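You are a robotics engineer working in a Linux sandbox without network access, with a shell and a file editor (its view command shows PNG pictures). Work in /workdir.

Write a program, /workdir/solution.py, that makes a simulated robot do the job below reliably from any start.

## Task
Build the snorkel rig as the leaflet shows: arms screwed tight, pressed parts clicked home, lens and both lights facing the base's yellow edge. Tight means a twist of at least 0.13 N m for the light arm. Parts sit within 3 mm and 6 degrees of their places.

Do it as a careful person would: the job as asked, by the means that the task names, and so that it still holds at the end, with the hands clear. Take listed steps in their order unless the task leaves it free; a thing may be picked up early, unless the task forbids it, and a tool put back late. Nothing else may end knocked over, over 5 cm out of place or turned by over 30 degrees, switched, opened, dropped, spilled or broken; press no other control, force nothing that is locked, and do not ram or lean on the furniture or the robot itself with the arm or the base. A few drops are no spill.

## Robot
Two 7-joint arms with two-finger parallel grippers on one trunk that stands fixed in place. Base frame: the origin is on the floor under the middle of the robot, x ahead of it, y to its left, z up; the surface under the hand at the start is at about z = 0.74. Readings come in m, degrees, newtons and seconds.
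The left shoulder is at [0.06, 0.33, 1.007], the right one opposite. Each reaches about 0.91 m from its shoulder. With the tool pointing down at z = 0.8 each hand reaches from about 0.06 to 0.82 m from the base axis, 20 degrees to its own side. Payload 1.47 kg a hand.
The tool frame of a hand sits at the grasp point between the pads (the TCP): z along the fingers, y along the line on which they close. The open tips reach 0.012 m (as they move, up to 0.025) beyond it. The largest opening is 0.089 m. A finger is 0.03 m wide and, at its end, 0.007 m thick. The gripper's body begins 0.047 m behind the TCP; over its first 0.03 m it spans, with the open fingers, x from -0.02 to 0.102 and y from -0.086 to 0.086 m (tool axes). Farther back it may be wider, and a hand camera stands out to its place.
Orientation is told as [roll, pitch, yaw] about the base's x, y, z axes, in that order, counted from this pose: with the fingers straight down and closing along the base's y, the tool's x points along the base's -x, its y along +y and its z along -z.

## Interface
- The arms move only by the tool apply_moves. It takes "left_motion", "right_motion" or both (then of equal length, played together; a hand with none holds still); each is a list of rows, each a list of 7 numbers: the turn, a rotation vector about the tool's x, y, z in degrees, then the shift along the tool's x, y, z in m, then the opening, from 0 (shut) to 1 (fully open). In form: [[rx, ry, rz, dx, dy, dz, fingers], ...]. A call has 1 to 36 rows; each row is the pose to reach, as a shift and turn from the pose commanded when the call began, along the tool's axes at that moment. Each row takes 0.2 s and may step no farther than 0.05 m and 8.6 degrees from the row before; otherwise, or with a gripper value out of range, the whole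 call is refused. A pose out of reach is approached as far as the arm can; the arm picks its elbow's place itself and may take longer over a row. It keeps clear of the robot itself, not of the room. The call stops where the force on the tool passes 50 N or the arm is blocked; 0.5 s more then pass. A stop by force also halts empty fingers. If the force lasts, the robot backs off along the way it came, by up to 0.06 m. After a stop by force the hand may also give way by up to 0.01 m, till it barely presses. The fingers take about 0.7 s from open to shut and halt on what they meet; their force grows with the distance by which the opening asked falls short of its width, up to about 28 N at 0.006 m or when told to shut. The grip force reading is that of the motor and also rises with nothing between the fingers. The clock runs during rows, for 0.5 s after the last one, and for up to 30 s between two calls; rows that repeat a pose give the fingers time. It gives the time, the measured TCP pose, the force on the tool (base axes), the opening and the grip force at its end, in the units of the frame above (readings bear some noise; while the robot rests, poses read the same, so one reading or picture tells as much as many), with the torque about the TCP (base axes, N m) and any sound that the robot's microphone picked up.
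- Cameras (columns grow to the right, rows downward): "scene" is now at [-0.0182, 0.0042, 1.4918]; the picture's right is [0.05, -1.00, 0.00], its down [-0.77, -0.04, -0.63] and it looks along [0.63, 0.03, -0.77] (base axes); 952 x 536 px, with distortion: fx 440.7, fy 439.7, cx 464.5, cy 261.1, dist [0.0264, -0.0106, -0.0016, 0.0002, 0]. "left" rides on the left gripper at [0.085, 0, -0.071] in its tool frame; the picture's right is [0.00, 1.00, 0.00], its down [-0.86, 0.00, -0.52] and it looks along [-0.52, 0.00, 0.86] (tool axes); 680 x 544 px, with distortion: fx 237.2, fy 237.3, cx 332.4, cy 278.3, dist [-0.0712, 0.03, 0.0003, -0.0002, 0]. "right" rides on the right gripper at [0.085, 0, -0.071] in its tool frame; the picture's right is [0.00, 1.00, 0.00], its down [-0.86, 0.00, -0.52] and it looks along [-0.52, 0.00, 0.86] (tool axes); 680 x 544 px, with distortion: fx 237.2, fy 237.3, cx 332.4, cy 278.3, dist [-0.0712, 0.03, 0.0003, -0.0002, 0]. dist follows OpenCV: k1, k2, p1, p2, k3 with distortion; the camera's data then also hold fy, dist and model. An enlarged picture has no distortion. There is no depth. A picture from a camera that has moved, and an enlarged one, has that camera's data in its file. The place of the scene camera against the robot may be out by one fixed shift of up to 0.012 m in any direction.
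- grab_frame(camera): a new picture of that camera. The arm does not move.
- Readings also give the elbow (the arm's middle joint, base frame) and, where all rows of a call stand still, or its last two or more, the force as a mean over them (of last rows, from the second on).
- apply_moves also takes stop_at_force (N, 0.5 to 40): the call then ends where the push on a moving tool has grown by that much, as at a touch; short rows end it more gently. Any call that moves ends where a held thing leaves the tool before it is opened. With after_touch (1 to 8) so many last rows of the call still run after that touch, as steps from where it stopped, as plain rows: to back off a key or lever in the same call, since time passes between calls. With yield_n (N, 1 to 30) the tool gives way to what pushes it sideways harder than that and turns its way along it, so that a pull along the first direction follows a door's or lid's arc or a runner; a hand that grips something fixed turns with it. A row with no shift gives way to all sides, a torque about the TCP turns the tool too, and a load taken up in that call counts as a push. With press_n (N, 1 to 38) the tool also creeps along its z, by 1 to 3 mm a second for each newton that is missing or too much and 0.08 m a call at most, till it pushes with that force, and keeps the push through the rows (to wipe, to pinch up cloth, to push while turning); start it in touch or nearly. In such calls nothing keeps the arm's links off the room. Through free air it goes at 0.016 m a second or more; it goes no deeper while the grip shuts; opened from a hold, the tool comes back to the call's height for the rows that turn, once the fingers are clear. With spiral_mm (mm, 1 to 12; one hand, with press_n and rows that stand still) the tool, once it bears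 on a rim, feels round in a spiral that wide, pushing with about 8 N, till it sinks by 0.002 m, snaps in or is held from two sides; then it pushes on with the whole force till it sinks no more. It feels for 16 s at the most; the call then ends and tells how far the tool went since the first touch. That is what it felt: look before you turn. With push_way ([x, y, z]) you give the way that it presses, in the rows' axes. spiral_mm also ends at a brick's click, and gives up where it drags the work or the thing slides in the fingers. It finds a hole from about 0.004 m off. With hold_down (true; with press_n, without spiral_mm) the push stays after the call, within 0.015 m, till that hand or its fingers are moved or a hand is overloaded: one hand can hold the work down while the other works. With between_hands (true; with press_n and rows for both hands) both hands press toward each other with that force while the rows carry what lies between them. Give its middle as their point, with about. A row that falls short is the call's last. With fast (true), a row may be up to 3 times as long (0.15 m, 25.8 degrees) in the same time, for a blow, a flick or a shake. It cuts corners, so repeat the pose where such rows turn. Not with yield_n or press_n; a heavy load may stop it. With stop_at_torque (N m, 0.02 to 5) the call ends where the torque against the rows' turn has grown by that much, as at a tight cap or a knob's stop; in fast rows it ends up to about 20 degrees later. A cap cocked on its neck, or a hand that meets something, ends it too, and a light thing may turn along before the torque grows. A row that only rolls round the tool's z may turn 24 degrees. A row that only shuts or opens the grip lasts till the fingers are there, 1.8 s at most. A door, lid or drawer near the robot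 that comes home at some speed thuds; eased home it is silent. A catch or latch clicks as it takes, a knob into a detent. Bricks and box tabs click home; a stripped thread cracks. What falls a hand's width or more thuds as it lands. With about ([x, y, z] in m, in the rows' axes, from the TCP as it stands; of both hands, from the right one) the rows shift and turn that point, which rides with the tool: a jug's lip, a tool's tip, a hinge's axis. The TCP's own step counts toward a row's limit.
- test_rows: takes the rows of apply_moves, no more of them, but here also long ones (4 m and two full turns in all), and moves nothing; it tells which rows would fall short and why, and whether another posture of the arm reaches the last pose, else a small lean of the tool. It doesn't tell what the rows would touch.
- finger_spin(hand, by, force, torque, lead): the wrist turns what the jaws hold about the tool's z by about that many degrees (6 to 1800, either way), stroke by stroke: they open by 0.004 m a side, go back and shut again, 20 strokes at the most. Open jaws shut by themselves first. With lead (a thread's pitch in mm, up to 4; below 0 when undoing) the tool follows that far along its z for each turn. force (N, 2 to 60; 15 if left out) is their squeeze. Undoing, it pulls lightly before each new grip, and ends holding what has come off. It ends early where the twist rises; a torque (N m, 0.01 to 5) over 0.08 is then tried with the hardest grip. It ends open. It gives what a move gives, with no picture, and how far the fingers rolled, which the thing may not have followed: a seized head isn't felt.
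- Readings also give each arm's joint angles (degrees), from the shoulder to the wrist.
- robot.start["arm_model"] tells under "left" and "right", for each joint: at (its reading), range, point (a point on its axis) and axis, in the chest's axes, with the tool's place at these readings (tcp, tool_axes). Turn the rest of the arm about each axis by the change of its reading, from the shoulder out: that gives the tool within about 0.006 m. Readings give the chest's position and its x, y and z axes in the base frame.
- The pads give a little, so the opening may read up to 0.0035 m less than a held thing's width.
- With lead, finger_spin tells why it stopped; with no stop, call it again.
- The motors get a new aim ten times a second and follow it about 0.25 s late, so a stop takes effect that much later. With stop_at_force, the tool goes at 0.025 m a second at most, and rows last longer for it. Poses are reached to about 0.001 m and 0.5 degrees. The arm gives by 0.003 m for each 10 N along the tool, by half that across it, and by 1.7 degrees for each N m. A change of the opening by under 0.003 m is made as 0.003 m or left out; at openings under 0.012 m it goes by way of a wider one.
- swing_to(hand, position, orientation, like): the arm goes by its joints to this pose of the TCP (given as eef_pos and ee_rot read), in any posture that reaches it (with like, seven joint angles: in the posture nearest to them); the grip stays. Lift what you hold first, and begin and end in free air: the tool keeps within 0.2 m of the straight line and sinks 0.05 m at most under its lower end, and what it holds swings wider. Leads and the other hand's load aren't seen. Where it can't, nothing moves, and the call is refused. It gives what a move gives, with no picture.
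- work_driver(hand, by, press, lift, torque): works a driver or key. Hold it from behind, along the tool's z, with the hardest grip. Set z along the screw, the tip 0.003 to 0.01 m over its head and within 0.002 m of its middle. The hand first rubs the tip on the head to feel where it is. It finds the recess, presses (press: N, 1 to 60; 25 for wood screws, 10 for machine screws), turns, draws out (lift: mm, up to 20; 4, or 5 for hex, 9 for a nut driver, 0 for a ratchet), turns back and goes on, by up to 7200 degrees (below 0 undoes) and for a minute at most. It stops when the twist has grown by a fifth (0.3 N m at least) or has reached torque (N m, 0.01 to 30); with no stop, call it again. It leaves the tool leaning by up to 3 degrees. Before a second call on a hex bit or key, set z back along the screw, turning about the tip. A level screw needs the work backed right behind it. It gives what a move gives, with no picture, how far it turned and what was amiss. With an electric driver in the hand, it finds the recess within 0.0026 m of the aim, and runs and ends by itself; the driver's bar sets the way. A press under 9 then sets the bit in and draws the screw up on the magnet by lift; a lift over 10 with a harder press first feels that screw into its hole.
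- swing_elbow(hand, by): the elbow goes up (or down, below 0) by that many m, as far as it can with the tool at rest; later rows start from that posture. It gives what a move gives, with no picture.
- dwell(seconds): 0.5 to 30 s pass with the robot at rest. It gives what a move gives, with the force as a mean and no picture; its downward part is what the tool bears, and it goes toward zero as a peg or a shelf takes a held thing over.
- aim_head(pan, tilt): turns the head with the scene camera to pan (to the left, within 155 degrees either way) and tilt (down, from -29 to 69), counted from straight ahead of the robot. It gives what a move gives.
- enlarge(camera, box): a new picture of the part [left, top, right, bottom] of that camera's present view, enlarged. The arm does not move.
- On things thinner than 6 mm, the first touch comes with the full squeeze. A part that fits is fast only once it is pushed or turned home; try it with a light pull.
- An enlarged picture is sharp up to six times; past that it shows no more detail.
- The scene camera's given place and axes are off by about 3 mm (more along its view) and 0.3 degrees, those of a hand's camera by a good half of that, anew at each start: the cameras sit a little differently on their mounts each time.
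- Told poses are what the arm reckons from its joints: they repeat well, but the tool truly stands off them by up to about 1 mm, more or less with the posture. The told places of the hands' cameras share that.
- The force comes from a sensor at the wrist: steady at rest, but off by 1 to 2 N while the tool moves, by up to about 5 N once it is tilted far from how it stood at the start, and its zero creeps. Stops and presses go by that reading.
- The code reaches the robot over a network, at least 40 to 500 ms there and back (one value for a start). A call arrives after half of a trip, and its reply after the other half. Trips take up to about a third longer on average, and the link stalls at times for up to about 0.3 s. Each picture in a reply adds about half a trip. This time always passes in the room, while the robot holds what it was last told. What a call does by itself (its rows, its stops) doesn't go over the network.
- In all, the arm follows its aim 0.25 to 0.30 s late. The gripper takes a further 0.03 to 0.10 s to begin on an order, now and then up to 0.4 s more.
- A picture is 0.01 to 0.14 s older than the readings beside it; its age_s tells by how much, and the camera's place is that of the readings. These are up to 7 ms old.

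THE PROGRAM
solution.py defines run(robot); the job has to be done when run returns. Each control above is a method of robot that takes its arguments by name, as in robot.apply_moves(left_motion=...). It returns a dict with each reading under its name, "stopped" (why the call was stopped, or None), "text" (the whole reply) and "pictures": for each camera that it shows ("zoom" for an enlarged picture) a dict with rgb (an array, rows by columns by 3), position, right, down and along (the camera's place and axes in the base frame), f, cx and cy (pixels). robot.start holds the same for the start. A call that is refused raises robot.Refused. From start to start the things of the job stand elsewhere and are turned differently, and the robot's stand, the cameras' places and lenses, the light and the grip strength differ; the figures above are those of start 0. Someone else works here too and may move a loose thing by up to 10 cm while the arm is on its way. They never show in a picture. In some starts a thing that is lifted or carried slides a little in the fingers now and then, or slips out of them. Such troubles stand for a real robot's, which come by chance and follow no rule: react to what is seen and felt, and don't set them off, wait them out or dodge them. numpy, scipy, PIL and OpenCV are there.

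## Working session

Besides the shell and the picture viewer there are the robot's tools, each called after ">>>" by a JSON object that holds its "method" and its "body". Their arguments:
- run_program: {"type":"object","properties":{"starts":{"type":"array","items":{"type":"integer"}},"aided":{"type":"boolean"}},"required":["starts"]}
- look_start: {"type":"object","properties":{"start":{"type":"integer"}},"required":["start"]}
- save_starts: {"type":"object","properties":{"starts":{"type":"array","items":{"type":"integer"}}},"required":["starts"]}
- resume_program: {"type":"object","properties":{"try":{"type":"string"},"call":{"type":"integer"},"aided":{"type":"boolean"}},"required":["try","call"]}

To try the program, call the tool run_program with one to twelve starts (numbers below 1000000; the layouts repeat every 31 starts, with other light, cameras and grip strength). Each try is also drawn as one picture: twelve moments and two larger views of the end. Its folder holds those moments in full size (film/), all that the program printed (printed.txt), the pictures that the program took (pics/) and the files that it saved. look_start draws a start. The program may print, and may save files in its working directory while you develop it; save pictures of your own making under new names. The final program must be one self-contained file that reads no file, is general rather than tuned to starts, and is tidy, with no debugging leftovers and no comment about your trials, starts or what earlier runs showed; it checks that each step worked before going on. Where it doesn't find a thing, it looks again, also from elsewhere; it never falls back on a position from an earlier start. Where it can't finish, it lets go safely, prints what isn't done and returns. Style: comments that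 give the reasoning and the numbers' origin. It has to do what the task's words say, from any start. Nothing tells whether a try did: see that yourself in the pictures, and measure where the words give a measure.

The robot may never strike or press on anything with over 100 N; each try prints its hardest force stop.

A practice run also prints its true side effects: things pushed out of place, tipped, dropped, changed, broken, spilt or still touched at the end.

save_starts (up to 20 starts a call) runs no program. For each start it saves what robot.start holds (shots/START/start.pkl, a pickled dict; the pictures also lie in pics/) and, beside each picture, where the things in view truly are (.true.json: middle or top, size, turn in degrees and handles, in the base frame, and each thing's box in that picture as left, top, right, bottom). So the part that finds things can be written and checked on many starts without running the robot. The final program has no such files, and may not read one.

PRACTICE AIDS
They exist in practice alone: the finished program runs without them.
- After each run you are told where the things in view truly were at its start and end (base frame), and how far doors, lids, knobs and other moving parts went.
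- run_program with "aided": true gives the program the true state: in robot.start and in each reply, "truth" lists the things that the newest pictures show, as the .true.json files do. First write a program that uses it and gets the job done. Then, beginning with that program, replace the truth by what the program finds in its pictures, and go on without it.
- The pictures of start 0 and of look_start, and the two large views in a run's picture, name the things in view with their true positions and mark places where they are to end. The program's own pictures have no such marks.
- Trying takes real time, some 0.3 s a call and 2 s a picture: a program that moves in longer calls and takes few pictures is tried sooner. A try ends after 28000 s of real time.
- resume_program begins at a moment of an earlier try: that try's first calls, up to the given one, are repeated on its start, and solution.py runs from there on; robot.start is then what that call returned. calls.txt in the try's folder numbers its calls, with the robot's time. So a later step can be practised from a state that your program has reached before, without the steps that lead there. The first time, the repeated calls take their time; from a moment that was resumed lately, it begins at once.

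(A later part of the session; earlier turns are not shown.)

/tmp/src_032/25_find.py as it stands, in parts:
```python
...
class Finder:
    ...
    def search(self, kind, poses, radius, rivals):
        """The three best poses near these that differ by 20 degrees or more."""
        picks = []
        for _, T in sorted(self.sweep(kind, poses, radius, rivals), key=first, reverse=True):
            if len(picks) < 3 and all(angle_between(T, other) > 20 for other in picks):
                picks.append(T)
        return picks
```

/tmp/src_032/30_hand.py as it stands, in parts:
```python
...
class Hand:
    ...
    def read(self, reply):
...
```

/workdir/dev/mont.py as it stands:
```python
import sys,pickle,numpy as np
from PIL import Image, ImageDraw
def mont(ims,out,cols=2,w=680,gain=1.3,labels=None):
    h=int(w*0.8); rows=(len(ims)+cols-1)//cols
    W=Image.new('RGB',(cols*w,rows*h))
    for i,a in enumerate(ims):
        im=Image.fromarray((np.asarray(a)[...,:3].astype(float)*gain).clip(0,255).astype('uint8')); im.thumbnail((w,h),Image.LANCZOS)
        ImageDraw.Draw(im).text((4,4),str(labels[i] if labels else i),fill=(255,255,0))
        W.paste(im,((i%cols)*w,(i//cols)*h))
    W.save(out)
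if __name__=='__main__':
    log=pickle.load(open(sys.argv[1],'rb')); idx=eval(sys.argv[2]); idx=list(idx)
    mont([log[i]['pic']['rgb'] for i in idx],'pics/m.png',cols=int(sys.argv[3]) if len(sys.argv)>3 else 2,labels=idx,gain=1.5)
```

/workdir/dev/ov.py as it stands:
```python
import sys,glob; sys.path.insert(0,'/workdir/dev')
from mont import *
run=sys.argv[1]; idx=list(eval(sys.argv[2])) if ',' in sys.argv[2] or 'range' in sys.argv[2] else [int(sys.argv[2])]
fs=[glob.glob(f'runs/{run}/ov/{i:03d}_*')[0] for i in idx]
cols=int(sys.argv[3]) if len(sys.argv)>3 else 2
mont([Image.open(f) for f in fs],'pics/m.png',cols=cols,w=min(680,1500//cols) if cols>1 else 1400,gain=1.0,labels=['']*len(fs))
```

View /workdir/pics/m.png

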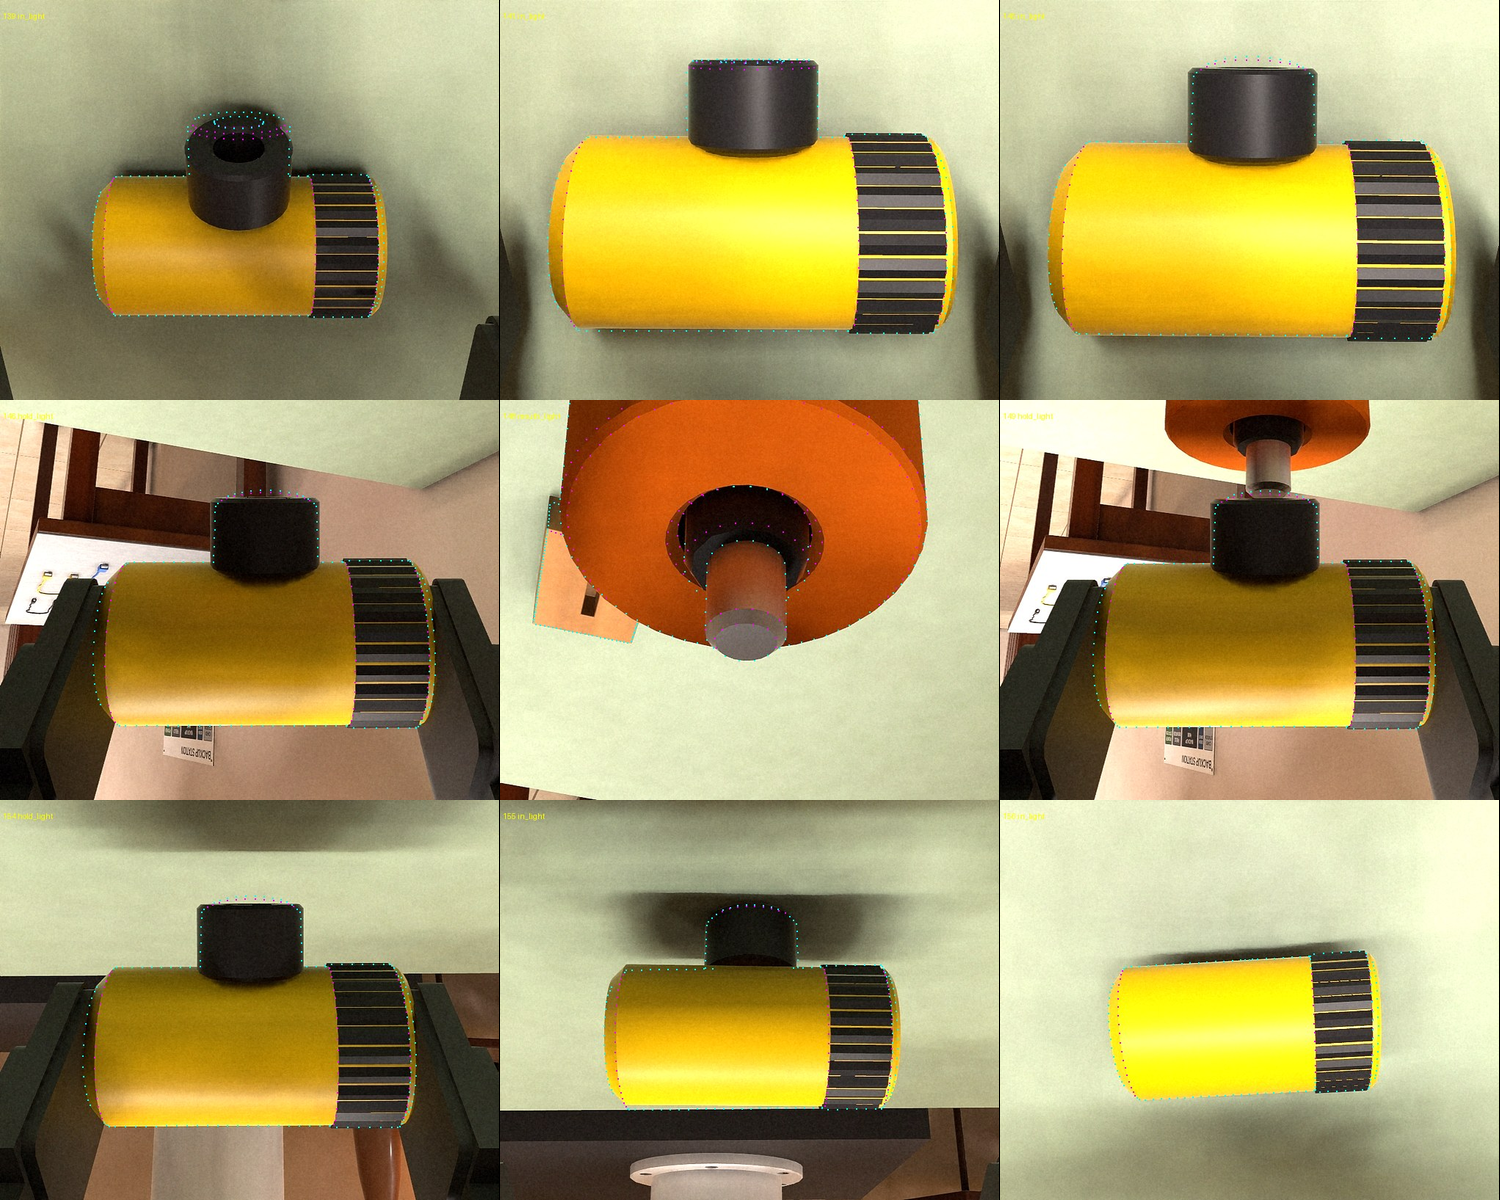

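```bash
cd /workdir; cat src/15_parts.py
```

```text
# ----------------------------------------------------------------------------------------------
# The parts of the kit
#
# Sizes are in mm, measured on the kit with the hand cameras. Each part's frame stands on its
# bottom with z up, x along the base and -y toward the yellow edge, as the leaflet has it.
# ----------------------------------------------------------------------------------------------

# Hue and its tolerance (degrees), then the ranges of saturation and value, measured on the kit
# with each camera's colours scaled so that the green table reads TABLE_RGB. The greys have no hue:
# they are told from the table by their tint and from each other mostly by their outlines.
TABLE_RGB = np.array([146.0, 160.0, 140.0])
COLOURS = {
    "orange": (24, 7, (0.80, 1.0), (0.15, 1.0)),
    "wood": (26, 7, (0.45, 0.76), (0.15, 0.8)),
    "red": (4, 11, (0.45, 1.0), (0.15, 1.0)),
    "yellow": (47, 7, (0.50, 1.0), (0.25, 1.0)),
    "green": (78, 18, (0.46, 1.0), (0.10, 1.0)),
    "teal": (173, 18, (0.38, 1.0), (0.10, 0.8)),
    "blue": (213, 12, (0.45, 1.0), (0.10, 1.0)),
    "purple": (280, 18, (0.27, 1.0), (0.10, 0.9)),
    "black": (0, 180, (0.0, 1.0), (0.0, 0.20)),
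    "slate": (0, 180, (0.0, 0.25), (0.08, 0.40)),
    "steel": (0, 180, (0.0, 0.24), (0.2, 1.0)),
    "clear": (0, 180, (0.0, 0.16), (0.28, 0.65)),
    "white": (0, 180, (0.0, 0.17), (0.36, 1.0)),
}
COLOUR_INDEX = {name: i for i, name in enumerate(COLOURS)}


def base_shape(s):
    s.box((-125, 125), (-40, 40), (0, 10), "slate", 1.5).box((-70, 70), (-42, -35.5), (4.7, 10.2), "yellow", 0.3)
    for side in (-1, 1):
        s.rod(5, (10, 100), "steel", (100 * side, 0, 0)).rod(4, (100, 114), "steel", (100 * side, 0, 0), chamfer=1.15)
        s.box((44.2 * side, 47.2 * side), (-20.2, 20.2), (8, 17), "steel", 0.3)
    s.box((-47.2, 47.2), (20.2, 23.2), (8, 17), "steel", 0.3)
    for x in ((-47.2, -32.5), (16.5, 47.2)):
        s.box(x, (-23.2, -20.2), (8, 17), "steel", 0.3)


def housing_shape(s):
    for side in (-1, 1):
        s.box((-43, 43), (19 * side, 15.8 * side), (0, 42), "clear", 0.4)
        s.box((43 * side, 39.8 * side), (-15.8, 15.8), (0, 42), "clear", 0.4)
        s.box((-8 + 21.4 * side, -8 + 19.2 * side), (-32, -19), (0, 30), "black", 0.3)
        for y in ((-32, -29.6), (-23.6, -19)):
            s.box((-8 + 14.5 * side, -8 + 19.2 * side), y, (0, 30), "black", 0.3)
    s.box((23.85, 26.5), (-15.8, 15.8), (3.2, 40), "clear", 0.4)
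    s.box((-39.8, 39.8), (-15.8, 15.8), (0, 3.2), "clear", weight=0)
    s.box((-27.2, 11.2), (-32, -19), (0, 3.2), "black", 0.3)
    s.rod(14.2, (-23.5, -19), None, (-8, 0, 21), axis=1, weight=0.3)


def camera_shape(s):
    s.box((-31, 31), (-12.1, 15), (0, 52), "white", 2.9)
    s.rod(5, (51, 52.4), "red", (18, 1.5, 0)).rod(11.3, (-14.6, -11), "black", (1.5, 0, 20), axis=1)
    s.box((-25, 25), (14, 15.2), (8, 44), "black", weight=0.3)


def cartridge_shape(s):
    s.box((-6, 6), (-14.5, 14.5), (0, 52), "purple", 1.2)


def lid_shape(s):
    s.box((-46.7, 46.7), (-22.7, 22.7), (0, 22.8), "teal", 1.0)
    s.box((-21.5, 21.5), (-11.6, 11.6), (22, 25.7), "black", 0.3)


def filter_shape(s):
    s.box((-17.5, 17.5), (-2.55, 2.55), (0, 35.3), "red", 0.5).box((-10.5, 10.5), (-2.45, 2.45), (34.5, 68), "red", 0.5)


def grip_shape(s):
    s.turned([(0, 0), (13.6, 0), (15, 1.4), (15, 84.6), (5.4, 84.6), (0, 84.6)], "blue")


def bar_shape(s):
    s.box((-116, 116), (-14, 14), (0, 8), "steel", 0.7).rod(4.9, (8, 17), "steel", chamfer=0.8)
    for x in (-100, 100):
        s.rod(5.9, (7.9, 8.05), None, (x, 0, 0))


def arm_shape(s):
    s.rod(13, (0, 15.5)).rod(7.87, (15.5, 103.1), "black").rod(5, (103.1, 114.2), "steel", chamfer=1.2)


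def float_shape(s):
    s.turned([(0, 0), (22, 0), (23, 1), (23, 41), (22, 42), (9.8, 42), (8.6, 40.8), (0, 40.8)], "orange")


def level_shape(s):
    s.rod(13.1, (0, 6.6), "black").rod(13, (6.6, 14.9), "green")
    s.rod(13.1, (14.9, 16.4), chamfer=0.7).rod(11, (16.3, 16.5), "green")


def light_shape(s):
    barrel = [(0, -30.5), (14.4, -30.5), (16, -29), (16, 28), (13, 31), (0, 31)]
    s.turned(barrel, "yellow", (0, 0, 29), axis=1).rod(16.4, (-29, -16), "black", (0, 0, 29), axis=1)
    s.turned([(0, 0), (10.1, 0), (11, 0.9), (11, 20), (0, 20)], "black").rod(5.3, (-0.05, 0.1))


def stand_shape(s):
    s.box((-35, 35), (-25, 25), (0, 16), "wood", 0.5)


def board_shape(s):
    s.box((-70, 70), (-98, 98), (0, 12), "wood", 1.0)


def rest_shape(s):
    s.box((-59, 59), (-11, 11), (0, 4), "wood")
    for x in (-65, 65):
        s.box((x - 6, x + 6), (-25, 25), (0, 14), "wood", 0.5)


def leaflet_shape(s):
    s.box((-212.5, 212.5), (0, 3), (0, 303), "white")
    for depth in (15, 40, 70, 100):  # the wedge that it leans on, in steps
        s.box((-210, 210), (3, depth), (0.6 * depth, 300 - 1.73 * depth), weight=0)


def tip_reach(width):
    """How far the fingertips stand beyond the TCP at an opening, as felt on the table."""
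    return np.interp(width / MM, (30, 45, 60, 75, 89), (24.6, 23.4, 21, 17.2, 12)) * MM


@functools.cache
def finger_shape(opening):
    """Both fingers in the tool frame at an opening in whole mm, as the hand cameras show them on average:
    pad, plate and rib, whose edges are exact, and the links behind them, which only hide things."""
    half, tip = opening / 2, tip_reach(opening * MM) / MM - 1.4

    def build(s):
        for side in (-1, 1):
            s.box((-14.5, 14.8), (side * half, side * (half + 2.6)), (tip - 36, tip + 0.1), None, 0.3)
            s.box((-14.7, 15.3), (side * (half + 2.4), side * (half + 7.6)), (tip - 39, tip - 0.1), None, 0.5)
            s.box((-8, 8.2), (side * (half + 7), side * (half + 13.7)), (tip - 39, tip - 6), None, 0.3)
            s.box((-15, 15), (side * (half + 2), side * (half + 40)), (tip - 70, tip - 32), weight=0)
    return Shape(build, 1.0)


@functools.cache
def gripper_shape(opening):
    """The room that a hand takes up in its tool frame at an opening in whole mm, measured in the head camera.

    All but the fingers is drawn some 5 mm too large, since it is known less well.
    """
    half, tip = opening / 2, tip_reach(opening * MM) / MM
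    elbow, elbow_z = 57 + 0.41 * opening, -33 - 0.33 * opening

    def build(s):
        for side in (-1, 1):
            s.box((-15, 15), (side * half, side * (half + 7.5)), (tip - 39, tip))
            s.box((-8, 8), (side * (half + 7), side * (half + 13.5)), (tip - 55, tip - 8))
            s.box((-15, 15), (side * half, side * (half + 17)), (tip - 58, tip - 37))
            s.box((-12, 12), (side * (half + 15), side * (half + elbow + 15) / 2), (-90, tip - 42))
            s.box((-12, 12), (side * 40, side * elbow), (-100, (tip - 42 + elbow_z) / 2))
        s.box((-30, 30), (-55, 55), (-80, -44)).box((-59, 42), (-55, 55), (-135, -75))
        s.box((68, 114), (-20, 20), (-105, -55)).box((30, 95), (-20, 20), (-128, -85))
        s.rod(60, (-310, -130))
    return Shape(build, 200.0)


X, Y, Z = np.eye(3)
BLOCK_SIDES = (Y, -Y, X, -X, Z)
DEPTHS = np.array([5.5, 8.5, 11.5, 16, 22, 30, 42]) * MM  # how far the tips may pass over a face
HAND_EYE = np.array([0.085, 0, -0.071])  # a hand's camera in its tool frame, by the robot's description


def resting(down):
    """The rotation that lays a part with this direction of its own pointing down."""
    return Rotation.align_vectors([-UP], [unit(down)])[0].as_matrix()


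class Kind:
    """One sort of thing: its shapes, the colour to seek it by, the ways it can lie and be held.

    period is the turn about its z after which it is the same again (0 if round); a tube is also the
    same upside down. usual and fallen name its own directions that may point down as it is laid out,
    and after a fall; it is put down only in a stable way. raised is how high its holder stands it; askew
    names an axis about which it may lie rolled; a soft kind gives in the jaws; from the blind side its turn can't be told.
    A half turn about one of the flips leaves its outline as it was, but not the marks on its faces.
    A pinch is a closing axis and the block (x, y, z ranges) between the two faces that the pads
    may press on; on a round part these faces are lines. The first pinch is the best.
    """

    def __init__(self, name, build, colour, count=1, period=360, usual=(-Z,), fallen=(), stable=(), pinches=(),
                 raised=0.0, tube=False, askew=(), soft=False, blind=(0, 0, 0), flips=()):
        self.name, self.colour, self.count, self.period = name, colour, count, period
        self.raised, self.askew, self.soft = raised * MM, askew, soft
        self.usual, self.fallen = [resting(d) for d in usual], [resting(d) for d in fallen]
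        self.stable = [resting(d) for d in stable] or self.usual + self.fallen
        self.tumbled = [resting(turn(UP, round_about) @ turn(Y, over) @ -Z) for over in range(22, 180 if fallen and not tube else 90, 22)
                        for round_about in spaced(0, period, 25 / np.sin(np.radians(over)))]
        self.shape = Shape(build, 2.0 if name != "leaflet" else 8.0)
        self.rough = Shape(build, min(max(3.0, self.shape.radius / MM / 20), 8.0))
        self.cloud = np.vstack([self.rough.hull[::2], self.rough.patches[:, :3]])
        self.spins = [pose(rotation=turn(UP, angle)) for angle in range(0, 360, period or 15)]
        self.alike = self.spins + [pose((0, 0, self.shape.top), turn(X, 180)) @ spin for spin in self.spins if tube]
        self.flips = [pose(self.shape.middle, turn(axis, 180)) @ pose(-self.shape.middle) for axis in flips]
        self.downs = np.array([-(R @ same[:3, :3])[2] for R in self.stable + self.fallen for same in self.alike])
        self.grasps = [(T, width, firmness, rank + 3 * (unit(carry(T, HAND_EYE) - self.shape.middle) @ blind > 0.85))
                       for rank, pinch in enumerate(pinches) for T, width, firmness in self.grasps_on(*pinch)]

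    @staticmethod
    def grasps_on(axis, *block):
        """(tool pose in the part's frame, width, firmness) for every way round to pinch this block.

        Firmness is the depth of the grip, but far less on a mere stub or off the part's middle, where
        a push would tip it. A stub may also lie near a corner of the pads, which lets a leaning hand
        reach down to it. A low part can be turned over with the pads' corners off the table only
        between leans of 35 and 55 degrees, and no more than 4.8 mm deep. A plate that lies flat is taken by
        its edges with those corners, which end 1.4 mm over the table.
        """
        low, high = np.array(block, float).T * MM
        middle, size = (low + high) / 2, high - low
        face = np.stack(np.meshgrid(*np.linspace(low, high, 25).T), -1).reshape(-1, 3) - middle
        width, stub, plate = size @ axis, size.max() < 0.012, axis[1] == 0 and 0 < size[1] < 6 * MM
        turning = (35, 145, 215, 325) if not stub and (size * (1 - axis)).max() < 0.02 else ()
        for closing, angle in itertools.product((axis, -axis), (*range(0, 360, 10), *turning)):
            along = turn(closing, angle) @ (Y if axis[2] else -Z)
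            across = np.cross(closing, along)
            axes, tips = np.c_[across, closing, along], along * tip_reach(width)
            for aside, depth in itertools.product((-0.01, 0, 0.01) if stub else (0,), DEPTHS if angle % 10 == 0 else [0.0048]):
                covered = face[np.abs(face @ across - aside) < 0.012] @ along
                if depth < np.ptp(covered) + 0.012:
                    tcp = middle + across * aside + along * (covered.min() + depth) - tips
                    firmness = min(depth, 6 * MM) / 2 if stub else depth / 10 if abs(middle[0]) > 0.02 else depth
                    yield pose(tcp, axes), width, firmness
            if plate and abs(along[1]) > 0.5:
                down = Y * np.sign(along[1])
                corner = 0.015 * across * np.sign(round(across @ down, 3))
                yield pose(middle + down * (size[1] / 2 - 1.4 * MM) - corner - tips, axes), width, 3 * MM

    def nearest_alike(self, T, other):
        """Of the poses that leave the thing as it is at T, the one that is turned least from another."""
        return min((T @ same for same in self.alike), key=lambda P: angle_between(P, other))

    def lying(self, rotation, x, y, floor):
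        """Its pose with this rotation and its middle over (x, y), resting on a level floor."""
        lowest = (self.shape.hull @ rotation[2]).min()
        middle = rotation @ self.shape.middle
        return pose((x - middle[0], y - middle[1], floor - lowest), rotation)

    def all_yaws(self, rotations, place, floor, step=None):
        """Poses at a place for these rotations, by default in steps that move its ends by some 5 mm."""
        step = step or np.clip(np.degrees(5 * MM / self.shape.radius), 3, 10)
        return [self.lying(turn(UP, yaw) @ R, *place[:2], floor) for R in rotations
                for yaw in np.arange(0, max(self.period, 1) if abs(R[2, 2]) > 0.999 else 360, step)]


def round_pinch(radius, z):
    return [(Y, (0, 0), (-radius, radius), z)]


# In the order in which they are sought: plain and large things first, so that the greys are
# looked for only where nothing else explains the picture.
KINDS = {kind.name: kind for kind in (
    Kind("leaflet", leaflet_shape, "white", usual=[turn(X, 30) @ -Z]),
    Kind("base", base_shape, "slate"),
    Kind("float", float_shape, "orange", 4, 0, fallen=[X], pinches=round_pinch(23, (0, 42)), tube=True),
    Kind("grip", grip_shape, "blue", 2, 0, fallen=[X], pinches=round_pinch(14.9, (0, 84.6)), tube=True, soft=True),
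    Kind("lid", lid_shape, "teal", 1, 180, fallen=(Z, Y, X), flips=[X],
         pinches=[(Y, (-45, 45), (-22.7, 22.7), (0, 23)), (Z, (-45, 45), (-22, 22), (0, 25))]),
    Kind("cartridge", cartridge_shape, "purple", 1, 180, fallen=(X, Y),
         pinches=[(axis, (-6, 6), (-14.5, 14.5), (0, 52)) for axis in (X, Y)]),
    Kind("level", level_shape, "green", 1, 0, fallen=(X, Z), flips=[X], pinches=round_pinch(13, (0, 16.5))),
    # A light rests on its barrel and its socket, 80 degrees over, unless it leans or its bezel's ribs hold it.
    Kind("light", light_shape, "yellow", 2, usual=[turn(Y, a) @ -Z for a in (80, -80, 55, -55, 105, -105, 135, -135, 165, -165)],
         pinches=[(Y, (-9, 9), (-31, 31), (20, 38)), (X, (-16, 16), (-14, 27), (29, 29)), (Z, (0, 0), (-9, 9), (0, 45))],
         fallen=(-Z, Y, -Y), stable=(-Z, Y, -Y, turn(Y, 80) @ -Z, turn(Y, -80) @ -Z), askew=[Y], blind=Z, flips=[Z]),
    Kind("filter", filter_shape, "red", 1, 180, fallen=(Y, X, turn(Y, -12) @ X), raised=6,
         pinches=[(axis, (-10.6, 10.6), (-2.45, 2.45), (38, 68)) for axis in (Y, X)]
         + [(Y, (-17.5, 17.5), (-2.55, 2.55), (0, 35))]),
    Kind("board", board_shape, "wood", 1, 180),
    Kind("stand", stand_shape, "wood", 1, 180),
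    Kind("rest", rest_shape, "wood", 1, 180),
    Kind("arm", arm_shape, "black", 2, 0, fallen=[turn(Y, -3.4) @ X], raised=12, pinches=round_pinch(7.8, (20, 104))),
    # The bar may lie with one edge on a block of its rest.
    Kind("bar", bar_shape, "steel", 1, 180, usual=[turn(X, a) @ -Z for a in (0, 20, 40)], fallen=[Y], stable=[-Z], askew=[X],
         pinches=[(Y, (-15, 15), (-14, 14), (0, 8)), (X, (-4.9, 4.9), (0, 0), (8, 17))]),
    Kind("camera", camera_shape, "white", fallen=BLOCK_SIDES, flips=(X, Y, Z),
         pinches=[(axis, (-31, 31), (-15, 15), (0, 52)) for axis in (Y, X)]),
    # The filter's holder leaves the housing's front bare only above it and at the cartridge's end.
    Kind("housing", housing_shape, "clear", fallen=BLOCK_SIDES,
         pinches=[(Y, (-43, 43), (-19, 19), (31, 42)), (Y, (19, 43), (-19, 19), (0, 42)),
                  (Z, (-43, 43), (-19, 19), (0, 42))]),
)}


class Seat:
    """Where a part belongs on the base (mm), and how it goes there.

    It slides the last travel mm in or on the receiver, an earlier seat's part or else the base, and
    then rests, is pressed or is screwed. The receiver's edges within span mm of the mouths (in the
    part's frame) are what the hand aims by. lean is the hand's lean that costs as much as a limit.
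    An aimed part gets its heading from the hand alone, and keeps it once it has clicked.
    """

    def __init__(self, name, place, travel, span, receiver=None, fixing=None, lean=18.0, mouths=None, aimed=False):
        self.kind, self.place, self.receiver, self.aimed = KINDS[name], pose(np.array(place) * MM), receiver, aimed
        self.travel, self.span, self.fixing, self.lean = travel * MM, span * MM, fixing, lean
        self.mouths = np.array(mouths or [(0, 0, travel)]) * MM
        self.thing = None

    def pose(self, bench):
        """Its pose in the room, by where the receiver actually sits."""
        if self.receiver is None:
            return bench.base.pose @ self.place
        return self.receiver.thing.pose @ inverse(self.receiver.place) @ self.place

    def zone(self, bench):
        return carry(self.pose(bench), self.mouths), self.span

    def rise(self, bench, T):
        """How far over this seat a part at T is, if it is in line with it by the job's 3 mm and 6 degrees.

        Where the seat doesn't guide it, half of those degrees are left for errors.
        """
        home = self.pose(bench)
        T = self.kind.nearest_alike(T, home)
        shift = (T - home)[:3, 3]
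        turned = angle_between(home, T) if self.kind.period else lean_of(T)
        return shift[2] if np.hypot(*shift[:2]) < 3 * MM and turned < (3 if self.aimed else 6) else np.inf


def leaflet_seats():
    """The seats of the leaflet's steps 2 to 10, in its order."""
    posts = (-100, 100)
    housing = Seat("housing", (0, 0, 11), 6, 60, fixing="press")
    bar = Seat("bar", (0, 0, 95.5), 18.5, 25, mouths=[(x, 0, 18.5) for x in posts])
    arms = [Seat("arm", (x, 0, 104), 10, 25, fixing="screw", lean=0.5) for x in posts]
    return [
        housing,
        Seat("cartridge", (33.15, 0, 14.8), 38.5, 35, housing),
        Seat("camera", (-8, 0, 14.8), 38.5, 45, housing),
        Seat("lid", (0, 0, 47.2), 20, 55, housing, "press"),
        Seat("filter", (-8, -26.6, 14.4), 56, 32, housing, mouths=[(0, 0, 27)]),
        *(Seat("grip", (x, 0, 11), 103, 30) for x in posts),
        bar,
        *arms,
        *(Seat("float", (x, 0, z), 218 - z, 40, arm) for z in (120, 162) for x, arm in zip(posts, arms)),
        Seat("level", (0, 0, 104), 8.5, 30, bar, "press"),
        *(Seat("light", (x, 0, 207.5), 10.7, 20, arm, "press", lean=32, aimed=True) for x, arm in zip(posts, arms)),
    ]
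```

```bash
cd /workdir; cat > dev/pressstat.py <<'EOF'
import re,sys,glob
import numpy as np
rows=[]
for run in sorted(sum((glob.glob(f'runs/{p}_*') for p in sys.argv[1:]),[])):
    try: L=open(run+'/log.txt').read().splitlines()
    except: continue
    kind=None; seq=[]; lean=None; out=[]
    for l in L:
        m=re.search(r'===== (\w+)',l)
        if m: kind=m.group(1); seq=[]
        if kind not in('housing','lid','level','light'): continue
        m=re.search(r' go [lr] .*l\[\s*(-?\d+)\.?\s+(-?\d+)',l)
        if m: lean=np.hypot(float(m.group(1)),float(m.group(2))); seq=[]
        m=re.search(r'apply [lr].* d\[\s*(\S+)\s+(\S+)\s+(\S+?)\s*\] F\[(\S+), (\S+), (\S+)\]',l)
        if m:
            seq.append([float(v) for v in m.groups()])
            if 'snap' in l or 'click' in l:
                out.append(f'{kind[:3]}{lean:.0f}:{seq[-2][5] if len(seq)>1 else 0:.0f}>{seq[-1][5]:.0f}')
                seq=[]
        if 'STUCK' in l and seq:
            mx=max(s[5] for s in seq)
            out.append(f'{kind[:3]}{lean:.0f}:STUCK{mx:.0f}'); seq=[]
        if 'PECK' in l: out.append('peck')
    print(run[5:].replace('_start',' '),' '.join(out))
EOF
python3 dev/pressstat.py 029 030 031 032
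```

```text
029 68 hou10:18>23 lid0:12>18 lev0:15>16 lig50:19>21 lig30:16>21
029 69 hou10:18>21 lid0:7>13
029 70 hou10:20>24 lid0:12>18 lev0:14>20 lig40:16>19 lig41:13>18
029 71 hou10:20>25 lid0:7>13 lev0:15>19 lig50:STUCK19 lig50:STUCK18 lig50:19>22 lig49:13>18
029 72 hou0:18>22 lid0:12>17 lev0:12>18 lig40:16>20 lig40:15>19
029 73 hou10:22>27 lid0:14>18 lev21:15>20 lig40:19>22 lig40:14>16
029 74 hou0:20>23 lid0:12>19 lev0:18>23 lig30:20>22 lig10:13>17
029 75 hou10:16>20 lid10:12>17 lev0:18>20 lig40:18>20 lig10:17>20
029 76 hou0:18>22 lid0:6>12 lev0:13>17 lig30:12>15 lig10:14>18
029 77 hou10:20>24 lid10:11>17 lev0:12>18 lig40:17>19
029 78 hou10:19>23 lid0:12>18 lev0:14>17 lig40:12>14 peck lig40:16>18
029 79 hou10:19>24 lid0:6>12 lev0:13>18 lig40:16>19
030 100 hou10:17>23 lid0:12>18
030 20 hou10:20>24 lid0:8>12 lev0:14>18 lig50:15>16
030 21 hou10:21>24 lid0:8>13 lev0:11>13 peck lig40:11>16 lig40:18>19
030 22 hou10:13>18 lid0:5>0 lev0:16>18 lig50:16>20 lig40:17>21
030 23 hou0:23>25 lid0:12>17 lev0:12>17 lig40:17>21 lig30:16>19
030 24 hou0:18>23 lid0:13>17 lev0:13>18 lig40:16>19 lig40:16>21
030 25 hou10:20>24 lid0:STUCK2 lid1:7>13 lev0:15>21 lig40:13>16 lig10:16>20
030 26 hou10:19>24 lid0:10>12 lev0:18>22 lig40:20>23 lig40:17>21
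030 27 hou0:20>24 lid0:14>18 lev0:14>18 lig50:11>16 lig10:18>22
030 28 hou10:19>24 lid0:12>20 lev0:14>18 peck lig40:17>18 lig50:15>19
030 29 hou10:23>26 lid0:11>13 lev0:14>18 lig40:19>22 lig40:16>19
030 30 hou10:20>21 lid0:12>17 lev0:12>18 lig40:12>16 lig40:19>22
031 103 hou10:24>27 lid0:8>12 lev0:14>19 lig40:17>20 lig40:18>21
031 104 hou10:17>22 lid0:12>18 lev0:13>18 lig40:17>20 lig40:16>18
031 106 hou10:18>21 lid10:13>17 lev0:19>23 lig40:19>22 lig10:18>22
031 108 hou10:19>22 lid10:13>18 lev0:12>18 lig40:18>20 peck lig40:STUCK1 lig10:12>15
031 110 hou10:20>23 lid0:13>17 lev0:14>19 lig40:19>21 peck lig40:15>16
031 111 hou10:24>26 lid0:7>11 lev0:12>19 lig50:15>16 lig40:12>16
031 131 hou10:18>24 lid0:12>17 lev10:STUCK8 lev9:STUCK8 lev0:13>18 lig40:17>18 lig50:17>20
031 51 hou10:20>25 lid0:9>14 lev0:13>17 lig40:15>19 peck lig51:STUCK1 lig50:16>18
031 55 hou9:18>22 lid0:12>16 lev9:16>21 lig40:15>18 lig40:15>20
031 60 hou0:20>25 lid0:9>13 lev0:14>18 lig40:21>24 lig40:16>20
031 95 hou10:22>25 lid0:9>12 lev0:17>21 lig30:12>16 lig40:17>21
031 96 hou10:18>21 lid0:12>16 lev10:17>20 lig50:14>17 lig40:16>18
032 124 hou10:19>23 lid0:6>11 lev0:18>23 lig10:STUCK24 lig10:STUCK24 peck lig40:STUCK1 peck lig40:STUCK1 lig10:13>16 lig40:19>23
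032 125 hou10:18>22 lid0:13>18 lev0:15>18 lig40:17>21 lig40:15>18
032 128 hou10:22>25 lid0:7>12 lev0:17>21 lig40:STUCK1 lig40:14>16 lig20:18>20
032 129 hou10:18>23 lid10:9>14 lev0:15>17 peck lig40:15>18 peck lig40:18>20
032 130 hou10:18>23 lid0:7>14 lev0:14>18 lig50:19>21 lig40:12>16
032 132 hou10:19>24 lid0:7>12 lev0:13>17 lig10:STUCK24 lig11:STUCK24 lig40:16>19 lig10:STUCK22 lig10:STUCK23 lig10:STUCK24 lig10:STUCK24 lig10:STUCK23 lig10:STUCK24 lig40:18>21
032 133 hou10:22>22 lid0:8>13 lev0:14>18 lig49:STUCK19 lig50:STUCK18 lig50:18>20 peck lig50:16>18
032 136 hou0:18>22 lid0:12>17 lev0:STUCK1 lev0:18>22 lig30:17>22 peck lig10:13>16
032 138 hou0:19>23 lid0:11>18 lev0:14>18 lig30:13>17 lig10:15>19
032 140 hou10:18>22 lid0:12>17 lev0:16>21 lig40:14>18 lig40:19>21
032 143 hou10:20>24 lid0:STUCK3 lid1:13>19 lev0:14>17 peck lig50:STUCK8 lig50:14>17 lig40:20>24
032 145 hou10:21>25 lid0:14>20 lev10:15>20 lig10:15>19 lig0:15>19
```

```bash
cd /workdir; python3 dev/ov.py 032_start132 106,107,108,109,112,129,130,131,132 3; cp pics/m.png pics/m1.png; python3 dev/ov.py 032_start124 123,124,125,126,129,132 3
```

```text
(no output)
```

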